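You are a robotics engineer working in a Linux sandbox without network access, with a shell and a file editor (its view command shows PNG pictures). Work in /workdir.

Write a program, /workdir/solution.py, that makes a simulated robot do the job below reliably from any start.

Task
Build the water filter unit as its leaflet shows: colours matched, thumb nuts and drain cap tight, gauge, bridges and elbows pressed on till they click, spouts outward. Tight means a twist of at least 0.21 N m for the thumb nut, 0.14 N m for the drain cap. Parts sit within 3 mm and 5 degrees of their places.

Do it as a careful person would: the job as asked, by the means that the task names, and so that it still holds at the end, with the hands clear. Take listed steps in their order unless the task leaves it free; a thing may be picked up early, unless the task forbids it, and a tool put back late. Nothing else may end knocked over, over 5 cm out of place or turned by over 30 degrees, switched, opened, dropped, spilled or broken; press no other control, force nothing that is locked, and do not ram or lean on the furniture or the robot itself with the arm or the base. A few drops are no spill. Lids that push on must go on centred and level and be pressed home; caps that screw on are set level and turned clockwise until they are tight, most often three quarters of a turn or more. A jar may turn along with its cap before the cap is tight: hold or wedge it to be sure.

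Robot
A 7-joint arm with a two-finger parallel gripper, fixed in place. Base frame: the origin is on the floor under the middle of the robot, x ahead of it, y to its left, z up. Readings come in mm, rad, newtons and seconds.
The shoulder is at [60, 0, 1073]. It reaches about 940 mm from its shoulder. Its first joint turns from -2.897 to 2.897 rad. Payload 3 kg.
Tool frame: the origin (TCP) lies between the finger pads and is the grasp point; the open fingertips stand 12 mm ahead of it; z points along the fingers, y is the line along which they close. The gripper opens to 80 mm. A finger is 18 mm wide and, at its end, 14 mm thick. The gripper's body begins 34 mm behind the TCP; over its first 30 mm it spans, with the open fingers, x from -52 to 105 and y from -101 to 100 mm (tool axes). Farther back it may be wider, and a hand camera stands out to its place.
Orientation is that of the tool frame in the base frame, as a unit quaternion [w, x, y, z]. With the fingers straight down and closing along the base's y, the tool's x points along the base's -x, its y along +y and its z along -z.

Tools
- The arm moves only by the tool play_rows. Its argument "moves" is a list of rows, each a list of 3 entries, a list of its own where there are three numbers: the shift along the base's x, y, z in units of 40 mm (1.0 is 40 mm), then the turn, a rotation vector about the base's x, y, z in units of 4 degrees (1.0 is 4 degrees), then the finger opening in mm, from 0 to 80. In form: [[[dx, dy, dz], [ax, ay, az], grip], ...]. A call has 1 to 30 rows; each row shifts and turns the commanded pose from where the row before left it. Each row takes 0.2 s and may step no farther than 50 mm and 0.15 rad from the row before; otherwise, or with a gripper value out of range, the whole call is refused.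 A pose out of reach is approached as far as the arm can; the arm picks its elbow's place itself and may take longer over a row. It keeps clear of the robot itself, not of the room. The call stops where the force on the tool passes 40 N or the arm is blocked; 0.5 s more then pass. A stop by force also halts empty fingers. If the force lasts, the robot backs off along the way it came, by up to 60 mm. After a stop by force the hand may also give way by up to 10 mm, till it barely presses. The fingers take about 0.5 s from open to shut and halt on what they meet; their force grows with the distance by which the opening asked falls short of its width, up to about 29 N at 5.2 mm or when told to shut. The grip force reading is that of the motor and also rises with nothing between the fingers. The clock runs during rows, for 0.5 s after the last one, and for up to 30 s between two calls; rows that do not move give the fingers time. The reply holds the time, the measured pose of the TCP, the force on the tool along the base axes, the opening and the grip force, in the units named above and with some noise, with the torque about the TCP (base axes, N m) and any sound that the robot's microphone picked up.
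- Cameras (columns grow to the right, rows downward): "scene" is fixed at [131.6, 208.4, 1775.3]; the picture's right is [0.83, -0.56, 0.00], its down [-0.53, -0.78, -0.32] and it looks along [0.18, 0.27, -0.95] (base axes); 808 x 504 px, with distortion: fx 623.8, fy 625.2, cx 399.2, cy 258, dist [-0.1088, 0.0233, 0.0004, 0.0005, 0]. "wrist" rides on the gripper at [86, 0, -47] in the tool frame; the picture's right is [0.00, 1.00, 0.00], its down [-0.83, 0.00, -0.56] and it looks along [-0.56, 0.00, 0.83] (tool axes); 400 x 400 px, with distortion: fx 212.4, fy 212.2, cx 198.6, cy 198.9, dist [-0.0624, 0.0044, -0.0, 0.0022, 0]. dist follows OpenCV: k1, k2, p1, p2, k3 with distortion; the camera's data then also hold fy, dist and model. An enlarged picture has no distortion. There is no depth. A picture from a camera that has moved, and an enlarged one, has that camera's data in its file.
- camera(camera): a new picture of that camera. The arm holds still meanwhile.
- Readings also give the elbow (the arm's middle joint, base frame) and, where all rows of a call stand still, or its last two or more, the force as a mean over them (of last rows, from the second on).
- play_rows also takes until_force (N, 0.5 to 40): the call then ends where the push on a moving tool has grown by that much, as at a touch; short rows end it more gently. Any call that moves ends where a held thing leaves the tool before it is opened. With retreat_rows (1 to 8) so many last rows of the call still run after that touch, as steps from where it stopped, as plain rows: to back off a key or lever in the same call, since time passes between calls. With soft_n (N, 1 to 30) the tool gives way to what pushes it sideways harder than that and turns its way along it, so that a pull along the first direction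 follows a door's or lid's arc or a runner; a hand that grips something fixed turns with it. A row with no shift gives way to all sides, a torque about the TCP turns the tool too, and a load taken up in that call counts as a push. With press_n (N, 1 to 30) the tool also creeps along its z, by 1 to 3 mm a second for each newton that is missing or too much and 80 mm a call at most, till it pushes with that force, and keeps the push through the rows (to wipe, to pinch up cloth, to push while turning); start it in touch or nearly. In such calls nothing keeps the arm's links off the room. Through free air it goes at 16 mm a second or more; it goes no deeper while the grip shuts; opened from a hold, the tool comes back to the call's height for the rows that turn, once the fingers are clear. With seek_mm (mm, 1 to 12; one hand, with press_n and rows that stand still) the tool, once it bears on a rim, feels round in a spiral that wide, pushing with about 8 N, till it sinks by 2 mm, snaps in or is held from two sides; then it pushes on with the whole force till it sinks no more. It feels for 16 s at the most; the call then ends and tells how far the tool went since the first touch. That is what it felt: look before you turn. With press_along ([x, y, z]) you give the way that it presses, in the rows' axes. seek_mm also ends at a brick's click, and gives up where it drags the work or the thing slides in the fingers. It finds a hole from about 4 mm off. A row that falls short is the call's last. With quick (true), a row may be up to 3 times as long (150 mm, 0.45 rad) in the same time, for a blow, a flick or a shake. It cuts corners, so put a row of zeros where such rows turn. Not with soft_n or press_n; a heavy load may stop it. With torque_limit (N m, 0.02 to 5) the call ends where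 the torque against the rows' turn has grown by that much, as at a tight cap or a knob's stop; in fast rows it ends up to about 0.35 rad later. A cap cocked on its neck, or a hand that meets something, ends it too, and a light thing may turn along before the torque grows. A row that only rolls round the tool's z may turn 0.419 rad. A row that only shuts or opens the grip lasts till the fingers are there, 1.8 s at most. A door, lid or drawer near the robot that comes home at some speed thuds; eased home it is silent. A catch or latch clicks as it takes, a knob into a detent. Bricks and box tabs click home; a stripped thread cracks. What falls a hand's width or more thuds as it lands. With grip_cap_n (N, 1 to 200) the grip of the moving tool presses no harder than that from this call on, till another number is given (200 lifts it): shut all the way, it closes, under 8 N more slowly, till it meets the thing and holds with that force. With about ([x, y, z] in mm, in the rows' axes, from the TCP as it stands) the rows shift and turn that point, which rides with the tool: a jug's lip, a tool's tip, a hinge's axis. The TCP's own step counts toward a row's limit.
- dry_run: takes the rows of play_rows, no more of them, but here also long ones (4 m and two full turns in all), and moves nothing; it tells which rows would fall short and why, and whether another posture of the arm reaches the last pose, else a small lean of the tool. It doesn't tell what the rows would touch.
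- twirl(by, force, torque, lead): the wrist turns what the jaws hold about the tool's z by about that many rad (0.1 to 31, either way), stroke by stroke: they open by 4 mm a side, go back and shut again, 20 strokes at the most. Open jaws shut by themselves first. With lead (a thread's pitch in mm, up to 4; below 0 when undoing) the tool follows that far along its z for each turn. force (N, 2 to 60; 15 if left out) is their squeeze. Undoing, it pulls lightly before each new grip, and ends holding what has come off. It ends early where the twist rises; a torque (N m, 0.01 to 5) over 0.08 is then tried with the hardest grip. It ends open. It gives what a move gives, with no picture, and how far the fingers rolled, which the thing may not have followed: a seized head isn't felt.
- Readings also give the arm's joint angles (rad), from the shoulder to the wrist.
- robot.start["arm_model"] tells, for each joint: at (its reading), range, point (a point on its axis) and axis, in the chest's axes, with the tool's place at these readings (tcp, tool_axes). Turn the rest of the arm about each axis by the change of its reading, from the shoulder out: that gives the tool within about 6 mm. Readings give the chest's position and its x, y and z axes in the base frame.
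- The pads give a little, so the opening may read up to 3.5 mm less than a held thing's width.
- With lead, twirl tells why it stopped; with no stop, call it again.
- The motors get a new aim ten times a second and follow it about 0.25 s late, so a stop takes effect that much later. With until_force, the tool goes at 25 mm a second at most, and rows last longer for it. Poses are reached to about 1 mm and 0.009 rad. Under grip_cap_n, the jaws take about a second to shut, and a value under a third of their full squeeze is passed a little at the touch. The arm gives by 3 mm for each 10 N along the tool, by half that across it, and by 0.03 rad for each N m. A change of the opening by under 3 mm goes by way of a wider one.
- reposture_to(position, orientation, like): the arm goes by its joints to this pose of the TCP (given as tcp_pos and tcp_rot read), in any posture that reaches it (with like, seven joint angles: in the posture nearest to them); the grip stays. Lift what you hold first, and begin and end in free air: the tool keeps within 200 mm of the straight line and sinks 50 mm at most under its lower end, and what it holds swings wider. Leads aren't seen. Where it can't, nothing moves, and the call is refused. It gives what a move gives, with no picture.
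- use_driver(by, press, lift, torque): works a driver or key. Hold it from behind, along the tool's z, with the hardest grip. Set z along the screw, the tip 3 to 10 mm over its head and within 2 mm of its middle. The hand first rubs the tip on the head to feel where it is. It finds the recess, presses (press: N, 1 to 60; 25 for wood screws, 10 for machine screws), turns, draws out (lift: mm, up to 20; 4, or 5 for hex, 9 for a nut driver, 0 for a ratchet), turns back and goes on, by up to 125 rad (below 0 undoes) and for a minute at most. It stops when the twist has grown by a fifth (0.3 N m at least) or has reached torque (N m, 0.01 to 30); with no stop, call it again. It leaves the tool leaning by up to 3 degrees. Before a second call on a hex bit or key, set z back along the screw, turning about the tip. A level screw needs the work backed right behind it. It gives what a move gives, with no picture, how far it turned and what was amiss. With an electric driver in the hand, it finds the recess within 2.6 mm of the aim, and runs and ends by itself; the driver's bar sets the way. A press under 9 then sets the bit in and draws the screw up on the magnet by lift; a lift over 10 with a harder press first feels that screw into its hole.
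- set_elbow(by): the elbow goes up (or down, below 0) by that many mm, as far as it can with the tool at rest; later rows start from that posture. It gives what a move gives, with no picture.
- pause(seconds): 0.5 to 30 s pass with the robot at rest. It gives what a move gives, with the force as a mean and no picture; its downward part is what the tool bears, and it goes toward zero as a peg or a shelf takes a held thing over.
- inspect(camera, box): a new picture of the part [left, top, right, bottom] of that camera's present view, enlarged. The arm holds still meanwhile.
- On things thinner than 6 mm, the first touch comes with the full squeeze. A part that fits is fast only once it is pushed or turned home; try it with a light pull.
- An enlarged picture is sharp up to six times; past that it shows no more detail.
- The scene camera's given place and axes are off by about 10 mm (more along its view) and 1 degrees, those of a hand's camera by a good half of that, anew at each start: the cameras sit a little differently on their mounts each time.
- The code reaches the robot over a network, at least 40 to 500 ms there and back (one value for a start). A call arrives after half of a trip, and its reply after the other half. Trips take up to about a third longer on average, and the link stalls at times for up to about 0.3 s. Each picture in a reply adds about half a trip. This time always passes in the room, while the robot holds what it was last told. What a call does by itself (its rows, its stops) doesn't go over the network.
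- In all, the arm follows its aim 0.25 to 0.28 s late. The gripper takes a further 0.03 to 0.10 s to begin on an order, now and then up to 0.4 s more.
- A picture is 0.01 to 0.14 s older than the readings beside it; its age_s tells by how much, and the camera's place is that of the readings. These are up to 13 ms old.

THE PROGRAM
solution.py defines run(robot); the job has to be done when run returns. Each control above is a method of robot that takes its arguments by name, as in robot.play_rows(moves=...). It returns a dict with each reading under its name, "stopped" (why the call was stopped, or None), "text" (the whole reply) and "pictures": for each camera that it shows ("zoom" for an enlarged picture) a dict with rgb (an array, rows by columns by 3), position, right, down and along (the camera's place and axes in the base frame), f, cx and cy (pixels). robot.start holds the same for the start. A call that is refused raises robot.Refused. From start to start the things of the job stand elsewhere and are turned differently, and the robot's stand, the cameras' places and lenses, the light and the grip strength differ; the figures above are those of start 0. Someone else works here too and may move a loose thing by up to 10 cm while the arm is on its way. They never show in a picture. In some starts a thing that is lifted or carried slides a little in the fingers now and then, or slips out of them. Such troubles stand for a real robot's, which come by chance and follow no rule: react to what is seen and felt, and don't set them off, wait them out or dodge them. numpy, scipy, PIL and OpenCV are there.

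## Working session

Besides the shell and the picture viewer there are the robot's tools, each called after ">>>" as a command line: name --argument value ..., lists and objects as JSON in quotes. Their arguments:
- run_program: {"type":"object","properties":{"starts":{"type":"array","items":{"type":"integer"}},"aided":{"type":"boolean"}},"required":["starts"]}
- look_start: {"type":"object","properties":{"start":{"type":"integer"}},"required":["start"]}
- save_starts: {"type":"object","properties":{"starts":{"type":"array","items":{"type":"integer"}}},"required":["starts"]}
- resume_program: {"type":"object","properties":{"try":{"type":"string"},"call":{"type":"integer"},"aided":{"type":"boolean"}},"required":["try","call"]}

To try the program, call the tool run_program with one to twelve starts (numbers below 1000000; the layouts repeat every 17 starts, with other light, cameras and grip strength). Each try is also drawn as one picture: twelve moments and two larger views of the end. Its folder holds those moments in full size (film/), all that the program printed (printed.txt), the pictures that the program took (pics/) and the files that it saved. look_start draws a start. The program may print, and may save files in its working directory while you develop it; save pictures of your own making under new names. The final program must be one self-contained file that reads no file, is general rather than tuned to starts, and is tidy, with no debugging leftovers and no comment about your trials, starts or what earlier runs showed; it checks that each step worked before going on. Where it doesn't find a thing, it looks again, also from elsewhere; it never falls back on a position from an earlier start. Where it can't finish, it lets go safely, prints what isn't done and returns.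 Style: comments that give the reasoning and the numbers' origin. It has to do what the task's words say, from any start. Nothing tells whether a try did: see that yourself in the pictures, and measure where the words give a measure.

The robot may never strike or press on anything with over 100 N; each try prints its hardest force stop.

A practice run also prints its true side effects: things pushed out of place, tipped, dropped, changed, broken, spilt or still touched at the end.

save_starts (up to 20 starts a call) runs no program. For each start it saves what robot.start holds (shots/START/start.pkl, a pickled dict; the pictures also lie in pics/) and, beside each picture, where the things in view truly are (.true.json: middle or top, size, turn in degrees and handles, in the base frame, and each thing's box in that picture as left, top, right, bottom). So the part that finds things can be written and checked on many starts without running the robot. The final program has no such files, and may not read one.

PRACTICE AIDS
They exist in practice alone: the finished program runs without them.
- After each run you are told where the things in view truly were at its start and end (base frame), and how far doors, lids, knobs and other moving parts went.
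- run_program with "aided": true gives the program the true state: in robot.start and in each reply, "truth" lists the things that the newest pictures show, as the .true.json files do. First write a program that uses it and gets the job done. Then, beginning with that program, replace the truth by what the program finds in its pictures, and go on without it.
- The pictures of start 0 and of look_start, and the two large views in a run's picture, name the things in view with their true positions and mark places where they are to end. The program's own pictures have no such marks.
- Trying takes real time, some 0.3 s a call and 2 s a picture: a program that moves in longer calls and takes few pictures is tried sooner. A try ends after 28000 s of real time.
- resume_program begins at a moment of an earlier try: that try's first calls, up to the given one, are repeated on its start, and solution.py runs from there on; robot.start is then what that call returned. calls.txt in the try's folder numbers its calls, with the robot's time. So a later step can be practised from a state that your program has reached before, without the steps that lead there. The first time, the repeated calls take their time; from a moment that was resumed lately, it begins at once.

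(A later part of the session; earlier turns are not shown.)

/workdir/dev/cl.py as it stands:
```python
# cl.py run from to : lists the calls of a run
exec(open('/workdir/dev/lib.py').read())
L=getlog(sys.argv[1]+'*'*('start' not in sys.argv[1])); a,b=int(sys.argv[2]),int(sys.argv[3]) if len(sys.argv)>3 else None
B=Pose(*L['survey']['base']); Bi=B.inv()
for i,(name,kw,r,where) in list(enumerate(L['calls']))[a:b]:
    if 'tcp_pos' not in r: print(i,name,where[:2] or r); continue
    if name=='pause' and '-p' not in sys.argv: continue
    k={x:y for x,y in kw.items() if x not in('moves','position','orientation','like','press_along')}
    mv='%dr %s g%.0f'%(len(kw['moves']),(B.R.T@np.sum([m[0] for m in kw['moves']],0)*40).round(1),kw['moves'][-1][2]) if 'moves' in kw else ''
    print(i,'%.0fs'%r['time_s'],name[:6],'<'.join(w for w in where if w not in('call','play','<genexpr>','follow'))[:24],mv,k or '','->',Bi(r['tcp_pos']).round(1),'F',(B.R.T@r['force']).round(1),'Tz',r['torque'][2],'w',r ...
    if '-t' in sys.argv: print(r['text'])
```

```bash
cd /workdir && cat dev/wrap.py; cat src/20_arm.py
```

```text
# ======== development wrapper (never part of the final file)
import pickle as _pickle, traceback as _tb, time as _time, sys as _sys, os as _os, glob as _glob
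np.set_printoptions(precision=2, suppress=True, linewidth=170)
DEV = {'cl': [], 'calls': [], 'fits': [], 'marks': []}
_KN = {k.name: k for k in KINDS + [BASE]}
_print, _out = print, open('dev.txt', 'w')
def print(*a, **k):
    if a and re.match('Setback|Not done|Done|\ncpu|\nCRASH', str(a[0])):
        _print('[%d]' % _n(), *[str(x).strip() for x in a]); _print('\n**[%d]' % _n(), *a, file=_out, flush=True, end='')
    else: _print(*a, **k, file=_out, flush=True)
def _v(a, n=1): return '(' + ','.join('%.*f' % (n, x) for x in a) + ')'
def _n(): return len(DEV['calls']) - 1
class _Spy:
    def __init__(s, robot):
        s._r = robot; s.start = robot.start; s.Refused = robot.Refused
        s._log('start', {}, robot.start)
    def _log(s, name, kw, r):
        r = dict(r)
        if r.get('pictures'):
            r['pictures'] = {k: {**p, 'rgb': cv2.imencode('.png', np.ascontiguousarray(p['rgb']))[1]} for k, p in r['pictures'].items()}
        f = _sys._getframe(2); where = []
        while f and len(where) < 9:
            where.append(f.f_code.co_name); f = f.f_back
        DEV['calls'].append((name, kw, r, where))
    def __getattr__(s, name):
        def f(**kw):
            try: r = getattr(s._r, name)(**kw)
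            except s.Refused as e:
                print('   REFUSED', name, str(e)[:200]); DEV['calls'].append((name, kw, {'refused': str(e)}, [])); raise
            s._log(name, kw, r)
            notes = [l for l in r['text'].split('\n') if re.search('heard|leant|blocked|left the|slid', l) and 'as far along' not in l and l != 'heard: snap']
            if 'seek_mm' in kw: print(' SEEK', end='')
            if r.get('stopped') and not re.search('as much as was asked|amount asked|it sank and bears', r['stopped']): notes.append(r['stopped'])
            if notes: print(' !![%d %s]' % (_n(), name[:6]), *[n[:110] for n in dict.fromkeys(notes)], end='')
            return r
        return f
_fit0 = fit
def fit(views, solids, paints, pose_of, start, prior, *a, **k):
    x, share = _fit0(views, solids, paints, pose_of, start, prior, *a, **k)
    names = []; f = _sys._getframe(1)
    while f and len(names) < 4: names.append(f.f_code.co_name); f = f.f_back
    who = 'hold' if 'check_hold' in names else 'exam' if 'examine' in names else names[0]
    if len(views) <= 3 and 'find' not in names:
        hid = a[1] if len(a) > 1 else ()
        try: P, N, C = outline(views[0], placed(solids, pose_of(x)) + views[0].near(np.vstack([s.points for s in placed(solids, pose_of(x))]), list(hid) + views[0].hiders, 20), paints); uv = views[0].project(P)
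        except Exception: uv = np.zeros((0, 2))
        tag = {'refined': 'pin', 'check_base': 'base', 'verify': 'ver'}.get(who, who)
        if tag == 'hold': DEV['hold'].append((_n(), tag, x, share, uv))
        elif 'closest' in names: DEV['cl'].append((_n(), tag, x, share, uv))
        elif tag != 'exam':
            DEV['fits'].append((_n(), tag, x, share, uv))
            print(' %s%s%.2f' % (tag, _v(x if tag == 'ver' else list(x[:2]) + [a for a in x[-1:] / DEG if abs(a) > .25]), share), end='')
    return x, share
def _truth(thing, T):
    mid = thing.middle
    t = min(T, key=lambda t: np.linalg.norm(t['centre'] - mid) + 99 * (thing.kind.name.split()[-1] not in t['name']))
    return t, t['centre'] - mid
_T = lambda t: (t.kind.name, t.pose.p, t.pose.R)
_check_hold = Hand.check_hold
def _check_hold2(h):
    DEV['hold'] = []; before = h.held.pose; was = _T(h.held); _check_hold(h)
    DEV.setdefault('holds', []).append((_n(), was, [_T(t) for t in h.bench.things()], 'check_hold'))
    if DEV['hold']:
        r = max(DEV['hold'], key=lambda r: r[3] - .012 * abs(r[2][1])); DEV['fits'].append(r); x = r[2]
        print(' hold%s%.2f%s' % (_v([x[0], x[1]] + [a for a in x[2:] / DEG if a]), r[3], '*APPLIED' * bool(np.abs(before.p - h.held.pose.p).max() > .5)), end='')
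    else: print(' hold-skip', end='')
    T = DEV['calls'][-1][2].get('truth')
    if T:
        t, d = _truth(h.carried, T)
        if 40 > np.linalg.norm(d) and (np.linalg.norm(d) > 2.2 or abs(t['tilt'] - h.carried.pose.tilt / DEG) > 1.5): print(' TRUE%s t%s' % (_v(d), t['tilt']), end='')
Hand.check_hold = _check_hold2
_close_look = Scout.close_look
def _close_look2(s, thing):
    DEV['cl'] = []; found, share = _close_look(s, thing); DEV['fits'].append(max(DEV['cl'], key=lambda r: r[3]))
    print(' pin%s%.2f' % (_v(list((found.middle - thing.middle)[:2]) + [a for a in [rotvec(found.pose.R @ thing.pose.R.T)[2] / DEG] if abs(a) > .25]), share), end=''); return found, share
Scout.close_look = _close_look2
_examine, _posed = Scout.examine, Search.posed
def _posed2(s, *a):
    r = _posed(s, *a); DEV['posed'] = r; DEV['sc'] = s.score(r[0]); DEV['nov'] = s.novelty(r[0]); return r
def _examine2(s, rough, score):
    n = len(s.bench.loose); _examine(s, rough, score); Bi = s.bench.base.pose.inv(); T = DEV['calls'][-1][2].get('truth')
    t, m = DEV.pop('posed')
    print('\n  #%d exam %s%s t%.0f s%.2f ->' % (_n(), rough.kind.name, _v(Bi(rough.middle), 0), rough.pose.tilt / DEG, score), '%s t%.0f m%.2f sc%.2f new%.2f %s' % (_v(Bi(t.middle), 0), t.pose.tilt / DEG, m, DEV['sc'] or 0, DEV['nov'], 'YES' if len(s.bench.loose) > n else 'no'), end='')
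    if T:
        t, d = _truth(t, T); print(' TRUE%s t%s' % (_v(d), t['tilt']), end='')
Scout.examine, Search.posed = _examine2, _posed2
_stock = Scout.take_stock
def _stock2(s, views, *a):
    m = [k.name for k in KINDS if s.missing(k)]; _stock(s, views, *a); n = [k.name for k in KINDS if s.missing(k)]
    if m or n or len(views) > 3: print('\n#%d survey' % _n(), len(views), m, '->', n, end='')
Scout.take_stock = _stock2
_survey = Scout.survey
def _survey2(s):
    r = _survey(s); DEV['before'] = [(v.rgb, v.given.p, v.given.R, v.pose.p, v.pose.R, v.tool.p, v.tool.R) for v in s.before.free]
    DEV['first'] = [_T(t) for t in s.bench.things()]; return r
Scout.survey = _survey2
def _state(job):
    b, e, p = job.bench, job.scout.eyes, job.planner
    T = lambda t: (t.kind.name, t.pose.p, t.pose.R)
    colours = job.__dict__.get('_colours')
    return dict(base=T(b.base), loose=[T(t) for t in b.loose], fitted=[T(t) for t in b.fitted], area=b.area,
                furniture=(b.furniture.frame.p, b.furniture.frame.R, b.furniture.tops),
                eyes=dict(fix=e.fix, offset=e.offset, gain=e.gain), mount=(e.mount.p, e.mount.R), lens=DEV['lens'], start=DEV['start'],
                steps=[[(s.kind.name, s.seat.p, s.seat.R, s.mouth, s.host.name) for s in g] for g in job.steps], time=job.arm.state['time_s'], call=_n(), q=job.arm.q)
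def _restore(job, D):
    b, e = job.bench, job.scout.eyes
    T = lambda t: Thing(_KN[t[0]], Pose(t[1], t[2]))
    b.base, b.loose, b.fitted, b.area = T(D['base']), [T(t) for t in D['loose']], [T(t) for t in D['fitted']], D['area']
    b.furniture = Relief(Pose(*D['furniture'][:2]), D['furniture'][2])
    for sock, c in zip(SOCKETS, ('orange', 'black', 'teal', 'green')): sock.colour = c
    e.__dict__.update(D['eyes']); e.mount = Pose(*D['mount'])
    L = _pickle.load(open('/workdir/dev/resume_before.pkl', 'rb')); views = []
    for rgb, gp, gR, p, R, tp, tR in L['before']:
        v = View({**DEV['lens'], 'rgb': rgb}); v.given, v.pose, v.tool = Pose(gp, gR), Pose(p, R), Pose(tp, tR)
        v.hiders = placed(finger_solids(80), v.tool, hide=True); v.balance(e.gain); views.append(v)
    job.scout.before = Search(views, [T(t) for t in L['first']], b.level); DEV['before'], DEV['first'] = L['before'], L['first']
    job.steps = [[Step(_KN[k], Pose(p, R), m, _KN[h]) for k, p, R, m, h in g] for g in D['steps']]
_advance, _carry, _init = Job.advance, Job.carry_out, Job.__init__
def _advance2(job):
    DEV['marks'].append(_state(job)); _advance(job)
def _carry2(job, m):
    Bi = job.bench.base.pose.inv()
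    if not m.grip: print('\n#%d NUDGE %s%s>%s c%.1f L%d' % (_n(), m.thing.kind.name, _v(Bi(m.thing.middle), 0), _v(Bi(m.stroke.moved.p)[:2], 0), m.cost, 180.5 - m.pick.tool.tilt / DEG), end=''); DEV['move'] = m; return _carry(job, m)
    print('\n#%d %s%s%s c%.1f L%d s%.1f%s' % (_n(), m.thing.kind.name + ' FALLEN' * (not m.thing.stands), _v(Bi(m.thing.pose.p)[:2], 0), '' if m.step else '>' + _v(Bi(m.goal.p)[:2], 0), m.cost, 180.5 - m.pick.tool.tilt / DEG, m.pick.q[2], ' SW%s' % _v([m.pick.off.p[1], np.linalg.norm(rotvec(m.pick.off.R)) / DEG], 0) * bool(m.pick.off.p[1] or m.pick.off.R[0, 0] < .999) + ' ROLL' * bool(abs(m.pick.tool.R[2, 1]) > .1)), end='')
    if m.stroke: k = m.stroke; print(' RAKE %s%s>%s c%.1f L%d slant%d' % (k.thing.kind.name, _v(Bi(k.thing.pose.p)[:2], 0), _v(Bi(k.moved.p)[:2], 0), k.cost, 180.5 - k.start.tool.tilt / DEG, .5 + (k.start.tool @ k.grip.pose.inv()).tilt / DEG), end='')
    DEV['move'] = m; _carry(job, m)
def _init2(job, robot):
    found = None
    if robot.start['time_s'] > 0:
        files = _glob.glob('/workdir/dev/resume.pkl'); pass
        found = min(_pickle.load(open(files[0], 'rb')), key=lambda D: np.abs(D['q'] - robot.start['joint angles']).max())
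        print('mark', found['call'], np.abs(found['q'] - robot.start['joint angles']).max())
        robot.start = {**robot.start, 'pictures': {'wrist': found['lens']}, 'arm_model': found['start']['arm_model']}
    DEV['lens'] = robot.start['pictures']['wrist']; DEV['start'] = {k: v for k, v in robot.start.items() if k not in ('pictures', 'truth')}
    _init(job, robot); DEV['job'] = job
    if found: _restore(job, found); DEV['survey'] = found['eyes']
Job.advance, Job.carry_out, Job.__init__ = _advance2, _carry2, _init2
_tighten, _let_go = Fitter.tighten, Hand.let_go
def _let_go2(h):
    m = DEV['move']
    if m.step and 'fit' == _sys._getframe(1).f_code.co_name: print(' end%s' % _v(h.bench.base.pose.R.T @ (h.carried.pose.p - _sys._getframe(1).f_locals['seat'].p)), end='')
    return _let_go(h)
Hand.let_go = _let_go2
def _tighten2(f, *a):
    n = _n(); r = _tighten(f, *a)
    print(' T%s%s' % (_v([c[2]['torque'][2] * 100 for c in DEV['calls'][n:] if 'torque' in c[2]], 0), r), end=''); return r
Fitter.tighten = _tighten2
_run = run
def run(robot):
    t0 = _time.process_time()
    try: _run(_Spy(robot))
    except Exception: print('\nCRASH ' + ' < '.join('%s:%d' % (f.name, f.lineno) for f in _tb.extract_tb(_sys.exc_info()[2])[::-1][:6]), repr(_sys.exc_info()[1]))
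    finally:
        DEV.pop('move', 0); job = DEV.pop('job'); e = job.scout.eyes; DEV['survey'] = dict(fix=e.fix, offset=e.offset, gain=e.gain, base=(job.bench.base.pose.p, job.bench.base.pose.R))
        _pickle.dump(DEV['marks'], open('marks.pkl', 'wb'))
        _pickle.dump(DEV, open('log.pkl', 'wb')); import resource; print('\ncpu %.0f s, rss %d, calls %d, pictures %d' % (_time.process_time() - t0, resource.getrusage(0).ru_maxrss // 1024, len(DEV['calls']), sum(bool(c[2].get('pictures')) for c in DEV['calls'])))
# ---------------------------------------------------------------- the arm's build

class Chain:
    """The arm's kinematics, from the model that the robot gives."""

    def __init__(self, start):
        model = start["arm_model"]
        chest = Pose(start["chest position"], np.array(start["chest axes"]).T)
        self.zero = np.array(model["at"])
        self.low, self.high = np.array(model["range"]).T
        self.middle = (self.low + self.high) / 2
        self.points = chest(model["point"])
        self.axes = np.array([unit(a) for a in model["axis"]]) @ chest.R.T
        self.tool = chest @ Pose(model["tcp"], turn(rotvec(np.array(model["tool_axes"]).T)))
        # Each joint's twist, as a 4 by 4 matrix.
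        self.twists = np.zeros((7, 4, 4))
        self.twists[:, :3, :3] = np.cross(np.eye(3), self.axes[:, None])
        self.twists[:, :3, 3] = np.cross(self.points, self.axes)
        self.shoulder, self.centre = self.points[0], self.tool.inv()(self.points[5])

    def forward(self, q):
        """For joint angles (n by 7): the joints' points and axes, the tool's place and axes."""
        angles = (q - self.zero).T[..., None, None]
        K = self.twists[:, None]
        links = np.eye(4) + np.sin(angles) * K + (1 - np.cos(angles)) * (K @ K)
        links = np.array(list(itertools.accumulate(links, np.matmul)))
        R, t = links[..., :3, :3], links[..., :3, 3]
        points, axes = ((R @ v[:, None, :, None])[..., 0].swapaxes(0, 1) for v in (self.points, self.axes))
        return points + t.swapaxes(0, 1), axes, R[-1] @ self.tool.p + t[-1], R[-1] @ self.tool.R

    def poses(self, q):
        return list(map(Pose, *self.forward(q)[2:]))

    def within_reach(self, p, R):
        """The wrist's centre lies on a circle round the tool's z; can the arm stretch to it?"""
        shoulder = np.einsum("ni,nij->nj", self.shoulder - p, R)
        upper, fore = np.linalg.norm(np.diff(self.points[[0, 3, 5]], axis=0), axis=1)
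        across = np.hypot(*shoulder.T[:2]) - np.hypot(*self.centre[:2])
        return np.hypot(across, shoulder[:, 2] - self.centre[2]) < upper + fore

    def seeds(self, p, R, swivel):
        """Postures with the elbow up and, for a swivel of 0, over the arm's own plane."""
        q = np.tile([0, 0.5, swivel, 1.6, 0, 0.8, 0], (len(p), 1))
        bearing = np.arctan2(*(p - self.shoulder).T[1::-1])
        q[:, 0] = bearing - 0.4 * swivel
        q[:, 6] = self.middle[6] + wrap(bearing - np.arctan2(-R[:, 0, 1], R[:, 1, 1]) - self.middle[6])
        return q

    def solve(self, p, R, seeds, drift=False):
        """Joint angles for each place and axes of the tool, and whether they reach it.

        The third joint stays at its seed, which sets the elbow's swivel, unless it is to drift
        as it does when the arm plays rows: then all joints move as little as they can.
        """
        q = np.array(np.broadcast_to(seeds, (len(p), 7)), float)
        # The arm is straight at 0.47 rad of the elbow; the wrist keeps a reserve for drift.
        low, high = self.low + [.1, .1, 0, .45, .1, .1, .15], self.high - [.1, .1, 0, .05, .1, .1, .15]
        for _ in range(16):
            points, axes, tcp, tool = self.forward(q)
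            spin = R @ tool.transpose(0, 2, 1)
            miss = np.hstack([(p - tcp) / 200, (spin - spin.transpose(0, 2, 1))[:, [2, 0, 1], [1, 2, 0]] / 2])
            if np.abs(miss).max() < 1e-3:
                break
            slopes = np.concatenate([np.cross(axes, tcp[:, None] - points) / 200, axes], 2)
            slopes[:, 2] *= drift
            normal = slopes.transpose(0, 2, 1) @ slopes + 1e-3 * np.eye(6)
            step = (slopes @ np.linalg.solve(normal, miss[..., None]))[..., 0]
            step *= 0.4 / np.maximum(np.abs(step).max(1, keepdims=True), 0.4)
            q = np.clip(q + step, low, high)
        return q, (np.abs(miss).max(1) < 3e-3) & (np.trace(spin, axis1=1, axis2=2) > 2)

    def rolls(self, q):
        """The last joint's usable range; as the hand rises, it takes over up to half of the fifth one's turn."""
        return (self.low[6] + 0.25 - 0.5 * np.minimum(q[..., 4], 0),
                self.high[6] - 0.25 - 0.5 * np.maximum(q[..., 4], 0))

    def forearm(self, q):
        """Balls that cover the wrist and the forearm in each posture."""
        points, axes, tcp, R = self.forward(q)
        wrist = np.stack([axes[:, 4], axes[:, 5], np.cross(axes[:, 4], axes[:, 5])], 2)
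        # The wrist's housing runs on from its centre to the tool's axis.
        housing = np.append((points[:, 5] + tcp + R[..., 2] * self.centre[2]) / 2, np.full((len(q), 1), 48), 1)
        return np.concatenate([in_frames(FOREARM_BALLS, points[:, 5], wrist), housing[:, None]], 1)


def grid(*values):
    return np.array(list(itertools.product(*map(np.atleast_1d, values))), float)


def stacked(poses):
    return np.array([pose.p for pose in poses]), np.array([pose.R for pose in poses])


def in_frames(balls, origins, axes):
    centres = balls[:, :3] @ axes.transpose(0, 2, 1) + origins[:, None]
    return np.concatenate([centres, np.broadcast_to(balls[:, 3:], (*centres.shape[:2], 1))], 2)


# The robot's shape as balls (x, y, z, radius): the gripper's given sizes, the rest as the cameras show it.
FINGERTIP = 12.3
FINGER_BALLS = np.vstack([grid([-5, 5], [4, 10], [8.3, 1, -5], 4)]
                         + [grid([-5, 5], 9 + 0.64 * back, -back, 5) for back in (5, 12, 19, 26, 33)])
HAND_BALLS = np.vstack([
    grid([-21, -7, 7, 21], np.linspace(-92, 92, 15), -44, 10.5),  # the palm
    grid(0, np.linspace(-72, 72, 5), [-68, -98], 32),             # the body
    grid(-41, [-11, 11], [-51, -68, -85], 13),                    # the box at its back
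    grid([79, 94], [-10, 10], [-51, -66], 13), [(52, 0, -80, 22)],  # the camera on its stalk
    grid(-48, [-48, 48], -115, 22), grid(0, 0, [-140, -190, -245], 47)])  # the last link
# From the wrist's centre: along the forearm, along the wrist's axis, across both.
FOREARM_BALLS = np.vstack([
    [(x, -30, z, 25) for x, z, _ in 25 * circle(8)],  # the wrist's free end
    [(0, -8, 0, 49), (0, 20, 0, 49), (0, 50, 0, 52), (0, 80, 0, 52), (-50, 78, 0, 50), (-100, 72, 0, 48),
     (-150, 55, 0, 48), (-200, 20, 0, 58), (-250, 0, 0, 60), (-310, 0, 0, 62), (-384, 0, 0, 65)]])


def finger_balls(opening):
    finger = FINGER_BALLS + [0, opening / 2, 0, 0]
    return np.vstack([finger, finger * [1, -1, 1, 1]])


def finger_solids(opening):
    """What the gripper hides from its own camera, in the tool's frame."""
    solids = [block((-29, 29), (-102, 102), (-126, -36), None)]
    for side in (-1, 1):
        for half, corners in ((8, [(0, 12.3), (13.5, 12.3), (0, -8.5), (14, -8.5)]),
                              (10, [(7, -5), (15, -1), (20, -37), (38, -37)])):
            solids.append(Solid([(x, side * (opening / 2 + y), z)
                                 for x in (-half, half) for y, z in corners], None))
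    return solids


def hand_axes(yaw, lean=0.0):
    """The fingers point down and, with lean, toward yaw; the camera is on the far side of that."""
    return turn(yaw * UP) @ turn([0, -lean, 0]) @ np.diag([-1.0, 1, -1])


# ---------------------------------------------------------------- moving

class Setback(Exception):
    """A try went wrong in a way that a fresh look and another try may mend."""


class Arm:
    """Moves the tool and keeps the newest readings."""

    def __init__(self, robot):
        self.robot, self.state = robot, robot.start
        self.chain = Chain(robot.start)
        self.grip = float(np.clip(robot.start["width"], 0, 80))
        self.clicks, self.at_rest = 0, False

    @property
    def pose(self):
        w, x, y, z = self.state["tcp_rot"]
        return Pose(self.state["tcp_pos"], Rotation.from_quat([x, y, z, w]).as_matrix())

    @property
    def q(self):
        return np.array(self.state["joint angles"], float)

    @property
    def width(self):
        return self.state["width"]

    def call(self, name, **arguments):
        """Runs a control; tells whether it ran to its end."""
        try:
            self.state = getattr(self.robot, name)(**arguments)
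        except self.robot.Refused as refusal:
            raise Setback(f"a move was refused: {refusal}") from None
        heard = "".join(re.findall(r"heard:.*", self.state["text"]))
        self.clicks += bool(re.search("snap|click", heard))
        self.at_rest = name == "pause"
        return not self.state["stopped"]

    def rest(self):
        """The arm still creeps by some tenths of a mm when a move returns."""
        if not self.at_rest:
            self.call("pause", seconds=0.5)

    def play(self, steps, **how):
        """Plays (shift, turn) steps as rows, whose units are 40 mm and 4 degrees."""
        rows = [[(np.asarray(shift) / 40).tolist(), (np.asarray(spin) / (4 * DEG)).tolist(),
                 self.grip] for shift, spin in steps]
        return all(self.call("play_rows", moves=rows[i:i + 30], **how)
                   for i in range(0, len(rows), 30))

    def follow(self, poses, step=40.0, **how):
        """Goes through these poses on straight lines, in rows of at most step mm and 0.14 rad."""
        steps = []
        for a, b in zip([self.pose] + poses, poses):
            shift, spin = b.p - a.p, rotvec(b.R @ a.R.T)
            n = int(max(np.linalg.norm(shift) / step, np.linalg.norm(spin) / 0.14)) + 1
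            steps += [(shift / n, spin / n)] * n
        return self.play(steps, **how)

    def rise(self, by, step=30.0, **how):
        return self.follow([self.pose.raised(by)], step, **how)

    def stand(self, rows, **how):
        return self.play([(np.zeros(3), np.zeros(3))] * rows, **how)

    def fingers(self, opening):
        before, self.grip = self.grip, float(np.clip(opening, 0, 80))
        if self.grip != before:
            self.stand(1)

    def go(self, pose, q):
        """Goes to the pose on a straight line in the joints, into the posture nearest to q."""
        x, y, z, w = Rotation.from_matrix(pose.R).as_quat()
        try:
            return self.call("reposture_to", position=pose.p.tolist(), orientation=[w, x, y, z], like=q.tolist())
        except Setback:
            # Where the robot refuses that, rows take the tool along the same way.
            return self.follow([*self.chain.poses(np.linspace(self.q, q, 9)[1:-1]), pose])

    def settle(self, goal, within, points=((0, 0, 0),)):
        """Brings these points of the tool's frame to within so many mm of where the goal has them.

        Rows end up to some mm off; moves by the joints end within a mm, differently each time.
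        """
        aim = goal
        for _ in range(5):
            if not self.go(aim, self.q):
                return False
            if within < 1:
                self.rest()
            miss = np.linalg.norm((self.pose(points) - goal(points)) * [1, 1, 0.4], axis=1).max()
            if miss < within or miss > 4 + within:
                break
            aim = Pose(aim.p + 0.4 * (goal.p - self.pose.p), turn(0.4 * rotvec(goal.R @ self.pose.R.T)) @ aim.R)
        return miss < 2 + within
```

```bash
cd /workdir && ls runs/035_start37; cat dev/lib.py; for d in runs/03[0-5]_*; do [ -f $d/dev.txt ] && echo $d $(grep -oE 'thumb nut.* T\([^)]*\)(True|False)' $d/dev.txt | grep -oE 'T\([^)]*\)(True|False)' | cut -c1-110 | head -3); done
```

```text
calls.txt
dev.txt
film
film.png
log.pkl
marks.pkl
pics
printed.txt
solution.py
import glob, pickle, re, json, sys
from scipy.ndimage import gaussian_filter1d
for f in sorted(glob.glob('/workdir/src/*.py')): exec(compile(open(f).read(),f,'exec'))
np.set_printoptions(precision=2,suppress=True,linewidth=170)
def draw(view,solids,paints=None,k=1,tag=''):
    im=cv2.resize(view.rgb[...,::-1],None,fx=k,fy=k,interpolation=cv2.INTER_CUBIC)
    paints=paints or list({s.colour for s in solids if s.colour})
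    try:
        P,N,C=outline(view,solids,paints)
        for u in view.project(P): cv2.circle(im,tuple(int(round(((a+.5)*k-.5)*16)) for a in u),14,(255,0,255),-1,cv2.LINE_AA,4)
    except ValueError: pass
    cv2.putText(im,tag,(3,12),0,.45,(0,255,255),1)
    return im
def tile(ims,cols,out='/workdir/dev/t.png',size=None):
    if size: ims=[cv2.resize(i,None,fx=size/max(i.shape[:2]),fy=size/max(i.shape[:2]),interpolation=cv2.INTER_AREA) for i in ims]
    h=max(i.shape[0] for i in ims); w=max(i.shape[1] for i in ims)
    rows=-(-len(ims)//cols); W=np.zeros((rows*h,cols*w,3),np.uint8)
    for i,im in enumerate(ims): W[i//cols*h:i//cols*h+im.shape[0],i%cols*w:i%cols*w+im.shape[1]]=im
    cv2.imwrite(out,W)
def load(run,pat,fix=None):
    out=[]
    for e in pickle.load(open(glob.glob(f'/workdir/runs/{run}*/log.pkl')[0],'rb')):
        if re.search(pat,e['tag']):
            v=View(e['pic'],fix); v.tag=e['tag']; v.state=e.get('state'); out.append(v)
    return out
def shape_fit(views,make,x0,reaches=(2,1.2,.8,.5),paints=None,prior=3.0,label=''):
    """make(x)->placed solids; gradient edges where the paint isn't a known one."""
    x0=np.array(x0,float); x=x0.copy()
    for reach in reaches:
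        S=make(x); M=[]
        for v in views:
            try: P,N,C=outline(v,S,paints or list({s.colour for s in S if s.colour}))
            except ValueError: continue
            if len(P)<5: continue
            uv=v.project(P); sc=v.px_per_mm(P.mean(0)); R=int(max(2,reach*sc))
            own=np.argmin([np.abs((P@s.faces[:,:3].T+s.faces[:,3]).max(1))+np.array([abs(cv2.pointPolygonTest(h,tuple(map(float,u)),True)) for u in uv]) for s in S for h in [cv2.convexHull(v.project(s.points).astype(np.float32))]],axis=0)
            st=np.arange(-R-3,R+4); rgb=v.sample(uv[:,None]+N[:,None]*st[:,None])
            g=np.linalg.norm(gaussian_filter1d(rgb,.8,axis=1,order=1),axis=2)
            k=np.argmax(g[:,3:-3]*(1-.4*abs(st[3:-3])/R),1)+3; r=np.arange(len(k))
            a,b,c=g[r,k-1],g[r,k],g[r,k+1]; o=st[k]+np.clip(.5*(c-a)/np.maximum(2*b-a-c,1e-6),-.7,.7); f=b>2.5
            kn=np.isin(C,list(HUES))
            if kn.any(): o[kn],f[kn]=find_edges(v,uv[kn],N[kn],C[kn],R)
            M.append((v,own[f],(uv+N*o[:,None])[f],sc))
        def res(x):
            S=make(x); out=[]
            for v,own,E,sc in M:
                H=[cv2.convexHull(v.project(s.points).astype(np.float32)) for s in S]
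                out+=[cv2.pointPolygonTest(H[i],(float(e[0]),float(e[1])),True)/sc for i,e in zip(own,E)]
            return np.array(out)
        for it in range(3):
            r=res(x); J=np.column_stack([(res(x+d)-r)/.05 for d in np.eye(len(x))*.05])
            w=1/(1+(r/(reach*.4))**2)**2/.15**2*.2
            H=J.T*w@J+np.eye(len(x))/prior**2
            x=x-np.linalg.solve(H,J.T@(w*r)+(x-x0)/prior**2)
    print(label,x,'\n     sd',np.sqrt(np.diag(np.linalg.inv(H))),'med',np.median(abs(r)).round(3),len(r))
    return x
def start(s):
    d=pickle.load(open(f'/workdir/shots/{s}/start.pkl','rb'))
    T=json.load(open(f'/workdir/shots/{s}/pics/000_scene.true.json'))['things']
    b=[t for t in T if t['name']=='filter base'][0]
    return d,T,Pose.flat(b['centre'][0],b['centre'][1],740,b['yaw']*DEG)
def scene_fix(v,T):
    P=np.array([t['centre'] for t in T if t['size'][2]<31 and 'box' in t]); U=np.array([[(t['box'][0]+t['box'][2])/2-.5,(t['box'][1]+t['box'][3])/2-.5] for t in T if t['size'][2]<31 and 'box' in t])
    r=least_squares(lambda x:np.append((v.project(P,v.given.nudged(x))-U).ravel(),x/[10,10,15,.02,.02,.02]*.5),np.zeros(6),loss='soft_l1')
    return r.x
def tp(st):
    w,x,y,z=st['tcp_rot']; return Pose(st['tcp_pos'],Rotation.from_quat([x,y,z,w]).as_matrix())
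def getlog(run):
    return pickle.load(open(sorted(glob.glob(f'/workdir/runs/{run}/log.pkl'))[-1],'rb'))
def unpack(p): return {**p,'rgb':cv2.imdecode(p['rgb'],1)}
def shots(L,pat='.',cal=None):
    """Views of the calls whose stack matches pat; cal = dict(fix, offset, gain)."""
    out=[]; st=None
    for i,(name,kw,r,where) in enumerate(L['calls']):
        if 'tcp_pos' in r: st=r
        if r.get('pictures') and re.search(pat,' '.join(where)):
            for cam,p in r['pictures'].items():
                p=unpack(p); hand=kw.get('camera',cam)=='wrist'
                if cal and hand: p['position']=p['position']-cal['offset']
                v=View(p,cal['fix'] if cal and hand else None); v.tool=tp(st); v.state=st; v.i=i; v.tag='%d %s'%(i,' '.join(where[1:3])); v.age=p.get('age_s'); v.truth=r.get('truth')
                if hand: v.hiders=placed(finger_solids(st['width']),v.tool,hide=True)
                v.balance(cal['gain'] if cal and hand else None); out.append(v)
    return out
KN={k.name:k for k in KINDS+[BASE]}
def runof(s): return '01%d_start%d'%(7 if s<6 else 8,s)
def things_of(run,L=None):
    import os
    f=f'/workdir/runs/{run}/known.pkl'
    return [Thing(KN[n],Pose(p,R)) for n,p,R in (pickle.load(open(f,'rb')) if os.path.exists(f) else (L or getlog(run))['things'])]
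runs/030_start1
runs/030_start11
runs/030_start13
runs/030_start14
runs/030_start3
runs/030_start6
runs/031_start10
runs/031_start11 T(0,7,9,24,23,29,23,23,16,19,16,11,2,11,22,40)True T(-3,14,14,25,27,30,32)True
runs/031_start15 T(-3,11,17,21,27,31,34)True T(-9,15,14,12,28,19,28,34,38)True
runs/031_start17 T(1,15,12,24,26,39)True T(3,8,13,14,18,16,10,5,-2,7,24,30,28,33)True
runs/031_start18
runs/031_start20 T(-3,13,13,8,-2,12,24,21,21,25,28,37,33)True T(-10,12,7,7,14,5,13,17,23,22,22,30,29,30)True
runs/031_start22
runs/031_start24 T(-1,8,10,6,17,28,29,26,26,23,16,16,13,7,14,28,40)True T(-11,16,11,12,17,18,19,10,5,8,19,26,28,27,40)True
runs/031_start26 T(-5,13,22,20,31,32)True T(0,13,10,19,29,34,31)True
runs/032_start18 T(3,23,27,25,37,23,23,18,9,16,16,13,3,10,-6,9,28,28,26,15,18,12,13,16,10)False T(5,27,31)True T(-1,16,21,28,25,29,35,21,21,20,16,6,9,7,3,-4,13,30)True
runs/034_start34 T(5,7,16,15,28,31,30)True T(-5,16,21,21,20,25,32,36)True
runs/034_start35
runs/034_start36 T(-7,18,13,18,25,36,32)True T(12,8,13,18,25,34,25,38)True
runs/034_start38 T(3,6,7,20,20,26,36,42)True T(-8,19,14,22,27,29,42)True
runs/034_start39 T(-9,12,13,15,16,25,23,27,28,50)True T(-5,12,12,16,19,15,23,23,35,26,20,18,16,14,7,28,42)True
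runs/034_start40
runs/034_start41
runs/034_start42
runs/034_start43 T(-4,11,6,21,19,20,34,29,21,12,15,5,11,31)True T(6,13,21,21,41)True
runs/034_start44
runs/034_start46
runs/034_start50 T(-9,8,13,16,16,24,22,14,7,14,22,38)True T(-2,7,7,14,15,18,23,21,20,9,2,15,26,32,34)True
runs/035_start35 T(-2,14,8,8,26,31,32)True
runs/035_start37 T(5,19,23,15,10,15,13,5,3,3,2,1,1,22,26,23,18,16,19,17,9,10,11,6,-1)False T(-6,25,32,15,19,10,20,10,9,2,6,1,8,20,11,21,15,22,18,8,4,7,6,-1,-1)False T(17,19,28,18,15,7,15,9,0,1,2,-3,18,18,14,22,19,11,15,12,7,7,4,-4,8)False
runs/035_start40 T(-6,14,12,11,16,11,5,7,15,19,15,24,39)True T(-5,15,6,10,18,15,5,-3,17,22,17,22,35,37)True
runs/035_start41
runs/035_start42 T(-7,13,4,7,10,16,26,27,36,35)True
runs/035_start44
runs/035_start45
runs/035_start46 T(-3,7,12,10,20,28,29,33,43)True T(5,8,7,6,13,16,18,23,31,34)True
runs/035_start47 T(-2,12,12,17,22,24,43)True T(2,16,18,25,24,32,40)True
```

```bash
cd /workdir && export OMP_NUM_THREADS=1 && python3 dev/cl.py 035_start37 735 790 -p | cut -c1-200; cat src/30_parts.py | sed -n 1,110p
```

```text
735 1124s play_r roll<screw<fit<carry_out 10r [-1.4  0.2  0. ] g40  -> [-142.4   22.1  200. ] F [0.6 0.  0.1] Tz 0.0 w 39.6 
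736 1125s repost go<settle<screw<fit<carr   -> [-142.6   21.9  203.3] F [0.4 0.1 0. ] Tz -0.02 w 39.6 
737 1126s play_r stand<fingers<screw<fit< 1r [0. 0. 0.] g0  -> [-143.2   21.9  202.8] F [-1.9 -0.7  0.5] Tz 0.03 w 28.8 
738 1133s play_r roll<screw<fit<carry_out 30r [ 0.4 -0.6  0. ] g0 {'press_n': 2, 'torque_limit': 0.1} -> [-143.4   21.9  201.6] F [-0.3  0.4  0.3] Tz 0.01 w 28.9 
739 1136s play_r roll<screw<fit<carry_out 10r [-0.4  0.2  0. ] g0 {'press_n': 2, 'torque_limit': 0.1} -> [-143.3   21.9  201.4] F [-1.6  2.4  1.6] Tz 0.02 w 28.8 
740 1137s play_r stand<fingers<open<screw 1r [0. 0. 0.] g40  -> [-142.9   21.5  201. ] F [-1.1 -0.2 -0.6] Tz -0.02 w 40.0 
741 1143s play_r roll<screw<fit<carry_out 30r [-0.1  0.3  0. ] g40  -> [-143.2   21.7  202.4] F [ 0.8  0.9 -0.9] Tz 0.01 w 40.0 
742 1146s play_r roll<screw<fit<carry_out 10r [-0.1 -0.2  0. ] g40  -> [-142.2   20.8  201.5] F [ 0.4 -0.5  0. ] Tz -0.03 w 40.0 
743 1147s repost go<settle<screw<fit<carr   -> [-143.3   21.2  202.6] F [0.1 0.1 0.2] Tz 0.02 w 40.0 
744 1148s play_r stand<fingers<screw<fit< 1r [0. 0. 0.] g0  -> [-143.2   21.7  202.7] F [0.6 0.3 0.5] Tz 0.02 w 29.0 
745 1155s play_r roll<screw<fit<carry_out 30r [ 0.6 -0.3  0. ] g0 {'press_n': 2, 'torque_limit': 0.1} -> [-143.2   21.7  201.8] F [-0.4 -0.   1.7] Tz -0.06 w 28.9 
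746 1157s play_r roll<screw<fit<carry_out 10r [-0.4 -0.1  0. ] g0 {'press_n': 2, 'torque_limit': 0.1} -> [-143.2   21.7  201.6] F [-0.1 -0.6  3.7] Tz 0.0 w 28.9 
747 1158s play_r stand<fingers<open<screw 1r [0. 0. 0.] g40  -> [-142.8   21.6  200.9] F [0.1 0.2 0.9] Tz -0.01 w 40.1 
748 1165s play_r roll<screw<fit<carry_out 30r [-0.2  0.2  0. ] g40  -> [-143.    22.5  201.4] F [-0.2  0.5  0.2] Tz -0.01 w 40.1 
749 1168s play_r roll<screw<fit<carry_out 10r [ 0.  -0.2  0. ] g40  -> [-143.8   21.3  200.7] F [ 0.4  0.6 -0.7] Tz 0.0 w 40.1 
750 1169s repost go<settle<screw<fit<carr   -> [-142.4   21.7  202.9] F [ 0.  -0.1 -0.5] Tz -0.03 w 40.1 
751 1170s play_r stand<fingers<screw<fit< 1r [0. 0. 0.] g0  -> [-142.9   21.7  202.8] F [-1.4 -0.   0.7] Tz 0.02 w 29.3 
752 1176s play_r roll<screw<fit<carry_out 30r [ 0.1 -0.1  0. ] g0 {'press_n': 2, 'torque_limit': 0.1} -> [-143.2   22.5  201.7] F [-1.2  4.7  2. ] Tz 0.01 w 28.9 
753 1179s play_r roll<screw<fit<carry_out 10r [-0.1  0.   0. ] g0 {'press_n': 2, 'torque_limit': 0.1} -> [-143.    22.1  201.4] F [-1.3 -1.2  2.5] Tz -0.06 w 28.9 
754 1180s play_r stand<fingers<open<screw 1r [0. 0. 0.] g40  -> [-142.7   21.9  200.3] F [ 0.1  0.  -0.4] Tz 0.01 w 39.9 
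755 1187s play_r roll<screw<fit<carry_out 30r [-0.1 -0.5  0. ] g40  -> [-143.6   21.3  201.2] F [-0.1 -0.6 -0.5] Tz -0.01 w 39.9 
756 1189s play_r roll<screw<fit<carry_out 10r [0.2 0.3 0. ] g40  -> [-143.6   21.9  201.2] F [0.6 0.4 0.4] Tz 0.0 w 39.9 
757 1190s repost go<settle<screw<fit<carr   -> [-142.7   21.4  202.4] F [0.2 0.1 1.2] Tz 0.0 w 39.9 
758 1191s play_r stand<fingers<screw<fit< 1r [0. 0. 0.] g0  -> [-142.8   21.4  202.3] F [-0.7 -0.7 -0.5] Tz 0.0 w 29.1 
759 1194s play_r roll<screw<fit<carry_out 30r [0.1 0.5 0. ] g0 {'press_n': 2, 'torque_limit': 0.1} -> [-143.3   21.9  202. ] F [-0.7  3.   0. ] Tz 0.05 w 29.2 stopped in row 13: the torque grew by th
760 1196s play_r roll<tighten<_tighten2<s 2r [0. 0. 0.] g0  -> [-143.4   22.   202. ] F [-0.   0.8  0.6] Tz 0.19 w 28.8 
761 1196s play_r roll<tighten<_tighten2<s 2r [0. 0. 0.] g0  -> [-143.4   22.   202. ] F [ 0.6 -0.3 -0.7] Tz 0.23 w 28.8 
762 1198s play_r roll<tighten<_tighten2<s 2r [0. 0. 0.] g0  -> [-143.4   21.9  202. ] F [-1.4  0.3  1.3] Tz 0.15 w 28.9 
763 1199s play_r roll<tighten<_tighten2<s 2r [0. 0. 0.] g0  -> [-143.3   22.   202. ] F [-0.9  1.1  0.1] Tz 0.1 w 29.0 
764 1200s play_r roll<tighten<_tighten2<s 2r [0. 0. 0.] g0  -> [-143.4   22.   202.2] F [0.1 0.  0.6] Tz 0.15 w 29.6 
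765 1202s play_r roll<tighten<_tighten2<s 2r [0. 0. 0.] g0  -> [-143.9   21.9  202.3] F [-0.2 -1.1 -0.1] Tz 0.13 w 29.4 
766 1203s play_r roll<tighten<_tighten2<s 2r [0. 0. 0.] g0  -> [-143.9   22.   202.5] F [-0.1  0.1 -0.5] Tz 0.05 w 29.4 
767 1204s play_r roll<tighten<_tighten2<s 2r [0. 0. 0.] g0  -> [-144.1   21.8  202.5] F [-0.1 -0.6 -0.1] Tz 0.03 w 29.4 
768 1205s play_r roll<tighten<_tighten2<s 2r [0.  0.1 0. ] g0  -> [-144.2   21.8  202.5] F [-0.4  0.5  0.6] Tz 0.03 w 29.5 
769 1206s play_r roll<tighten<_tighten2<s 2r [0.  0.1 0. ] g0  -> [-144.4   21.8  202.4] F [-0.2  0.8  1.6] Tz 0.02 w 29.1 
770 1208s play_r roll<tighten<_tighten2<s 2r [0.  0.1 0. ] g0  -> [-144.4   21.9  202.2] F [0.1 1.1 0. ] Tz 0.01 w 28.9 
771 1209s play_r roll<tighten<_tighten2<s 2r [0.  0.1 0. ] g0  -> [-144.3   21.9  202.2] F [ 0.9 -0.5  1. ] Tz 0.01 w 28.7 
772 1210s play_r roll<tighten<_tighten2<s 2r [0.  0.1 0. ] g0  -> [-144.2   22.   202.2] F [-0.   3.   0.6] Tz 0.22 w 28.7 
773 1211s play_r roll<tighten<_tighten2<s 2r [0.  0.1 0. ] g0  -> [-144.5   22.   202.2] F [-1.7  5.3  0.5] Tz 0.26 w 28.7 
774 1212s play_r roll<tighten<_tighten2<s 2r [0.  0.1 0. ] g0  -> [-144.6   22.   202.2] F [-1.1  1.7  0.4] Tz 0.23 w 29.2 
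775 1213s play_r roll<tighten<_tighten2<s 2r [0.  0.1 0. ] g0  -> [-144.2   22.   202.2] F [-0.7  1.1 -0.1] Tz 0.18 w 29.7 
776 1214s play_r roll<tighten<_tighten2<s 2r [0.  0.1 0. ] g0  -> [-144.2   22.1  202.2] F [-1.   0.8 -0.1] Tz 0.16 w 29.3 
777 1215s play_r roll<tighten<_tighten2<s 2r [0.  0.1 0. ] g0  -> [-144.2   22.1  202.2] F [ 0.5 -0.1  0.4] Tz 0.19 w 29.4 
778 1216s play_r roll<tighten<_tighten2<s 2r [0.  0.1 0. ] g0  -> [-144.2   22.2  202.2] F [ 0.8 -0.1 -0.3] Tz 0.17 w 29.3 
779 1217s play_r roll<tighten<_tighten2<s 2r [0.  0.1 0. ] g0  -> [-143.9   22.1  202.2] F [-0.2 -1.6  2.4] Tz 0.09 w 29.3 
780 1218s play_r roll<tighten<_tighten2<s 2r [0. 0. 0.] g0  -> [-143.6   21.9  202.1] F [-0.2  3.5 -0.4] Tz 0.1 w 29.3 
781 1219s play_r roll<tighten<_tighten2<s 2r [0. 0. 0.] g0  -> [-143.4   21.8  202.2] F [ 0.7  6.4 -0.5] Tz 0.11 w 29.5 
782 1220s play_r roll<tighten<_tighten2<s 2r [0. 0. 0.] g0  -> [-143.7   22.   202.2] F [ 1.   4.  -0.4] Tz 0.06 w 29.1 
783 1221s play_r roll<tighten<_tighten2<s 2r [0. 0. 0.] g0  -> [-143.5   22.   202.2] F [-2.1  2.5 -0.7] Tz -0.01 w 28.8 
784 1222s play_r stand<fingers<open<screw 1r [0. 0. 0.] g40  -> [-143.2   21.8  202. ] F [-0.9 -0.2  0.1] Tz 0.01 w 39.7 
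785 1227s play_r roll<screw<fit<carry_out 20r [ 0.5 -0.3  0. ] g40  -> [-143.4   20.8  201.2] F [ 1.3  0.3 -0.4] Tz 0.0 w 39.7 
786 1228s repost go<settle<screw<fit<carr   -> [-143.    21.8  202.5] F [0.3 0.5 0. ] Tz -0.01 w 39.7 
787 1229s play_r stand<fingers<screw<fit< 1r [0. 0. 0.] g0  -> [-143.2   21.6  202.3] F [-0.2 -0.9  0.3] Tz 0.0 w 28.7 
788 1230s play_r roll<screw<fit<carry_out 30r [ 0.5 -0.1  0. ] g0 {'press_n': 2, 'torque_limit': 0.1} -> [-143.2   21.7  202.3] F [-0.6  1.   0.8] Tz -0.06 w 28.7 stopped in row 2: the torque grew by 
789 1231s play_r roll<tighten<_tighten2<s 2r [0. 0. 0.] g0  -> [-143.2   21.5  202.3] F [-0.8 -1.1  0.2] Tz 0.25 w 28.7 
# ---------------------------------------------------------------- the kit
# Sizes are as measured in close pictures. Each part's origin is the middle of its foot.

@dataclass(eq=False)
class Kind:
    name: str
    solids: list
    paints: tuple      # the colours by which it is found
    width: float = 0   # between the pads
    waist: tuple = ()  # from which height to which the pads can bear on it
    grips: tuple = ()  # the TCP's usual height over its foot, and a higher one for tight places
    period: float = 0  # the turn after which it looks the same; 0 for round things
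    count: int = 1
    spans: tuple = ()  # other ways to take it: the hand's yaw, the grip's x, width and the level under the fingers
    twist: float = 0   # the torque (N m) at which it counts as tight, if it is screwed on
    falls: tuple = (90, 180)  # the turns about its x (degrees) in which it can lie after a fall

    @cached_property
    def corners(self):
        points = np.vstack([solid.points for solid in self.solids])
        return points[ConvexHull(points).vertices]

    @cached_property
    def rests(self):
        """The poses in which it can rest on the level 0, the upright one first."""
        poses = [Pose(R=turn([angle * DEG, 0, 0])) for angle in (0, *self.falls)]
        return [pose.raised(-pose(self.corners)[:, 2].min()) for pose in poses]

    @cached_property
    def undersides(self):
        """The outward normals of the faces on which it can rest: those that its centre is right over."""
        faces, centre = ConvexHull(self.corners).equations, np.append(self.centre(), 1)
        below = centre - (faces @ centre)[:, None] * faces * [1, 1, 1, 0]
        return faces[(below @ faces.T).max(1) < 0.01, :3]

    def centre(self, paint=None):
        """The middle of its volume, or of that part of it which has this paint."""
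        hulls = [ConvexHull(solid.points) for solid in self.solids if paint in (None, solid.colour)]
        return np.average([hull.points.mean(0) for hull in hulls], 0, [hull.volume for hull in hulls])

    def mark(self, pose):
        """The paint that shows best in that pose, and its middle; a fallen gauge hides its dial."""
        paint = "brass" if self is GAUGE and pose.tilt else "white" if self is HEAD else self.paints[0]
        return paint, pose(self.centre(paint))

    def turned(self, rest, point, yaw=0.0):
        """Things in that pose, at all yaws that can be told apart, with their mark at the point."""
        rest = rest.shifted(-self.mark(rest)[1])
        return [Thing(self, Pose.flat(*point, yaw + by) @ rest)
                for by in np.arange(0, Thing(self, rest).period or 0.1, 30.1 * DEG)]


def cartridge(colour):
    return Kind(f"{colour} cartridge", [
        lathe([(24.4, 22.2), (120.2, 22.2)], colour), lathe([(0, 22), (24.4, 22)], "plastic"),
        lathe([(120.2, 22), (126, 22), (130, 18)], "plastic"),
        lathe([(130, 7), (147, 7), (148.7, 5.5)], "plastic")], (colour, "plastic"),
        44, (0, 126), (117, 124), falls=(90,))


def pipe_leg(x, colour):
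    return lathe([(0, 8.5), (28, 8.5), (30, 6.5)], colour, (x, 0, 0))


def elbow(colour):
    return Kind(f"{colour} elbow", [
        pipe_leg(0, colour), lathe([(0, 6), (17, 6)], colour, (0, 0, 21.5), True),
        lathe([(17, 4), (23, 4)], "plastic", (0, 0, 21.5), True)], (colour, "plastic"),
        17, (0, 28), (20, 27), 2 * np.pi, spans=((np.pi / 2, 7.2, 31.5, 0),), falls=(90, -90, 180))


CAP = Kind("drain cap", [lathe([(0, 13.6), (15.5, 13.6), (18, 11.1)], "black")], ("black",),
           27, (0, 16), (15.5, 19), twist=0.14)
GAUGE = Kind("gauge", [lathe([(28, 16.5), (28.3, 16.5)], "white"), lathe([(15, 19), (26, 19), (28, 17.4)], "steel"),
                       lathe([(0, 12), (15, 12)], "brass")], ("white", "brass", "steel"), 38, (15, 26), (23, 30))
CARTRIDGES = {colour: cartridge(colour) for colour in ("orange", "black", "teal", "green")}
RING = Kind("seal ring", [lathe([(0, 13), (0.5, 13.5), (7.3, 13.5), (7.8, 13)], "red"),
                          lathe([(7.8, 7.5), (7.9, 7.5)], None)], ("red",),
            27, (0, 7.5), (13.6,), count=4, falls=(90,))
HEAD = Kind("head", [block((-156, 156), (-21, 21), (0, 22), "white")]
            + [block(xs, (-21.2, 21.2), (0, 22.3), colour)
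               for xs, colour in (((-124, -106), "red"), ((106, 124), "blue"))]
            + [lathe([(22, 4), (33, 4), (34, 3)], "steel", (x, 0, 0))
               for x in (-96, -72, -40, -16, 16, 40, 72, 96)],
            ("red", "blue", "white", "steel"), 42, (0, 33), (18, 27), 2 * np.pi,
            spans=((0, -25, 42, 0), (0, 25, 42, 0), (np.pi / 2, 0, 40, 22)), falls=(90, -90))
NUT = Kind("thumb nut", [lathe([(5.5, 14.8), (15, 14.8)], "brass"), lathe([(0, 8), (5.5, 8)], "brass")],
           ("brass",), 30, (5.5, 15), (15, 20), count=2, twist=0.21)
BRIDGE = Kind("bridge", [pipe_leg(-16, "yellow"), pipe_leg(16, "yellow"),
                         lathe([(-16, 7), (16, 7)], "yellow", (0, 0, 22), True)], ("yellow",),
              14, (15, 28), (21, 27), np.pi, 3, ((np.pi / 2, 0, 49, 0),))
ELBOWS = {colour: elbow(colour) for colour in ("red", "blue")}
KINDS = [HEAD, *CARTRIDGES.values(), GAUGE, CAP, BRIDGE, NUT, RING, *ELBOWS.values()]

# The base's frame: x runs from IN to OUT, z is the height over the bench.
PLATE_TOP, SOCKET_TOP, SHOULDER, SPIGOT_TOP = 26.0, 42.0, 156.0, 174.7
HEAD_SEAT, HEAD_TOP, NIPPLE_TOP, STUD_TOP = 164.6, 186.6, 198.6, 203.0
ROW_Y, SOCKET_XS, POST_XS = 24.0, (-84, -28, 28, 84), (-142, 142)
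LABEL_SPOTS = np.array([(-134, -34, 26.4), (134, -34, 26.4)])
LABELS = [block((x - 12, x + 12), (y - 12, y + 12), (z - 0.1, z), colour)
          for (x, y, z), colour in zip(LABEL_SPOTS, ("red", "blue"))]
PLATE = block((-160, 160), (-60, 60), (0, PLATE_TOP), "plate")
SOCKETS = [lathe([(26, 26.7), (SOCKET_TOP, 26.7)], "socket", (x, ROW_Y, 0)) for x in SOCKET_XS]
SOCKET_RIMS = [25 * circle(24) + [x, ROW_Y, SOCKET_TOP] for x in SOCKET_XS]
STUBS = [lathe([(26, 4), (38, 4)], "brass", (-58, -33, 0)),
         lathe([(26, 4.7), (35, 4.7), (36, 4)], "brass", (58, -33, 0))]
POSTS = [lathe(profile, "post", (x, ROW_Y, 0)) for x in POST_XS
         for profile in ([(26, 7), (HEAD_SEAT, 7)], [(HEAD_SEAT, 4), (STUD_TOP, 4)])]
BASE = Kind("base", [*LABELS, PLATE, *SOCKETS, *STUBS, *POSTS], ("red", "blue", "orange", "teal", "green", "brass"),
            period=2 * np.pi)
```

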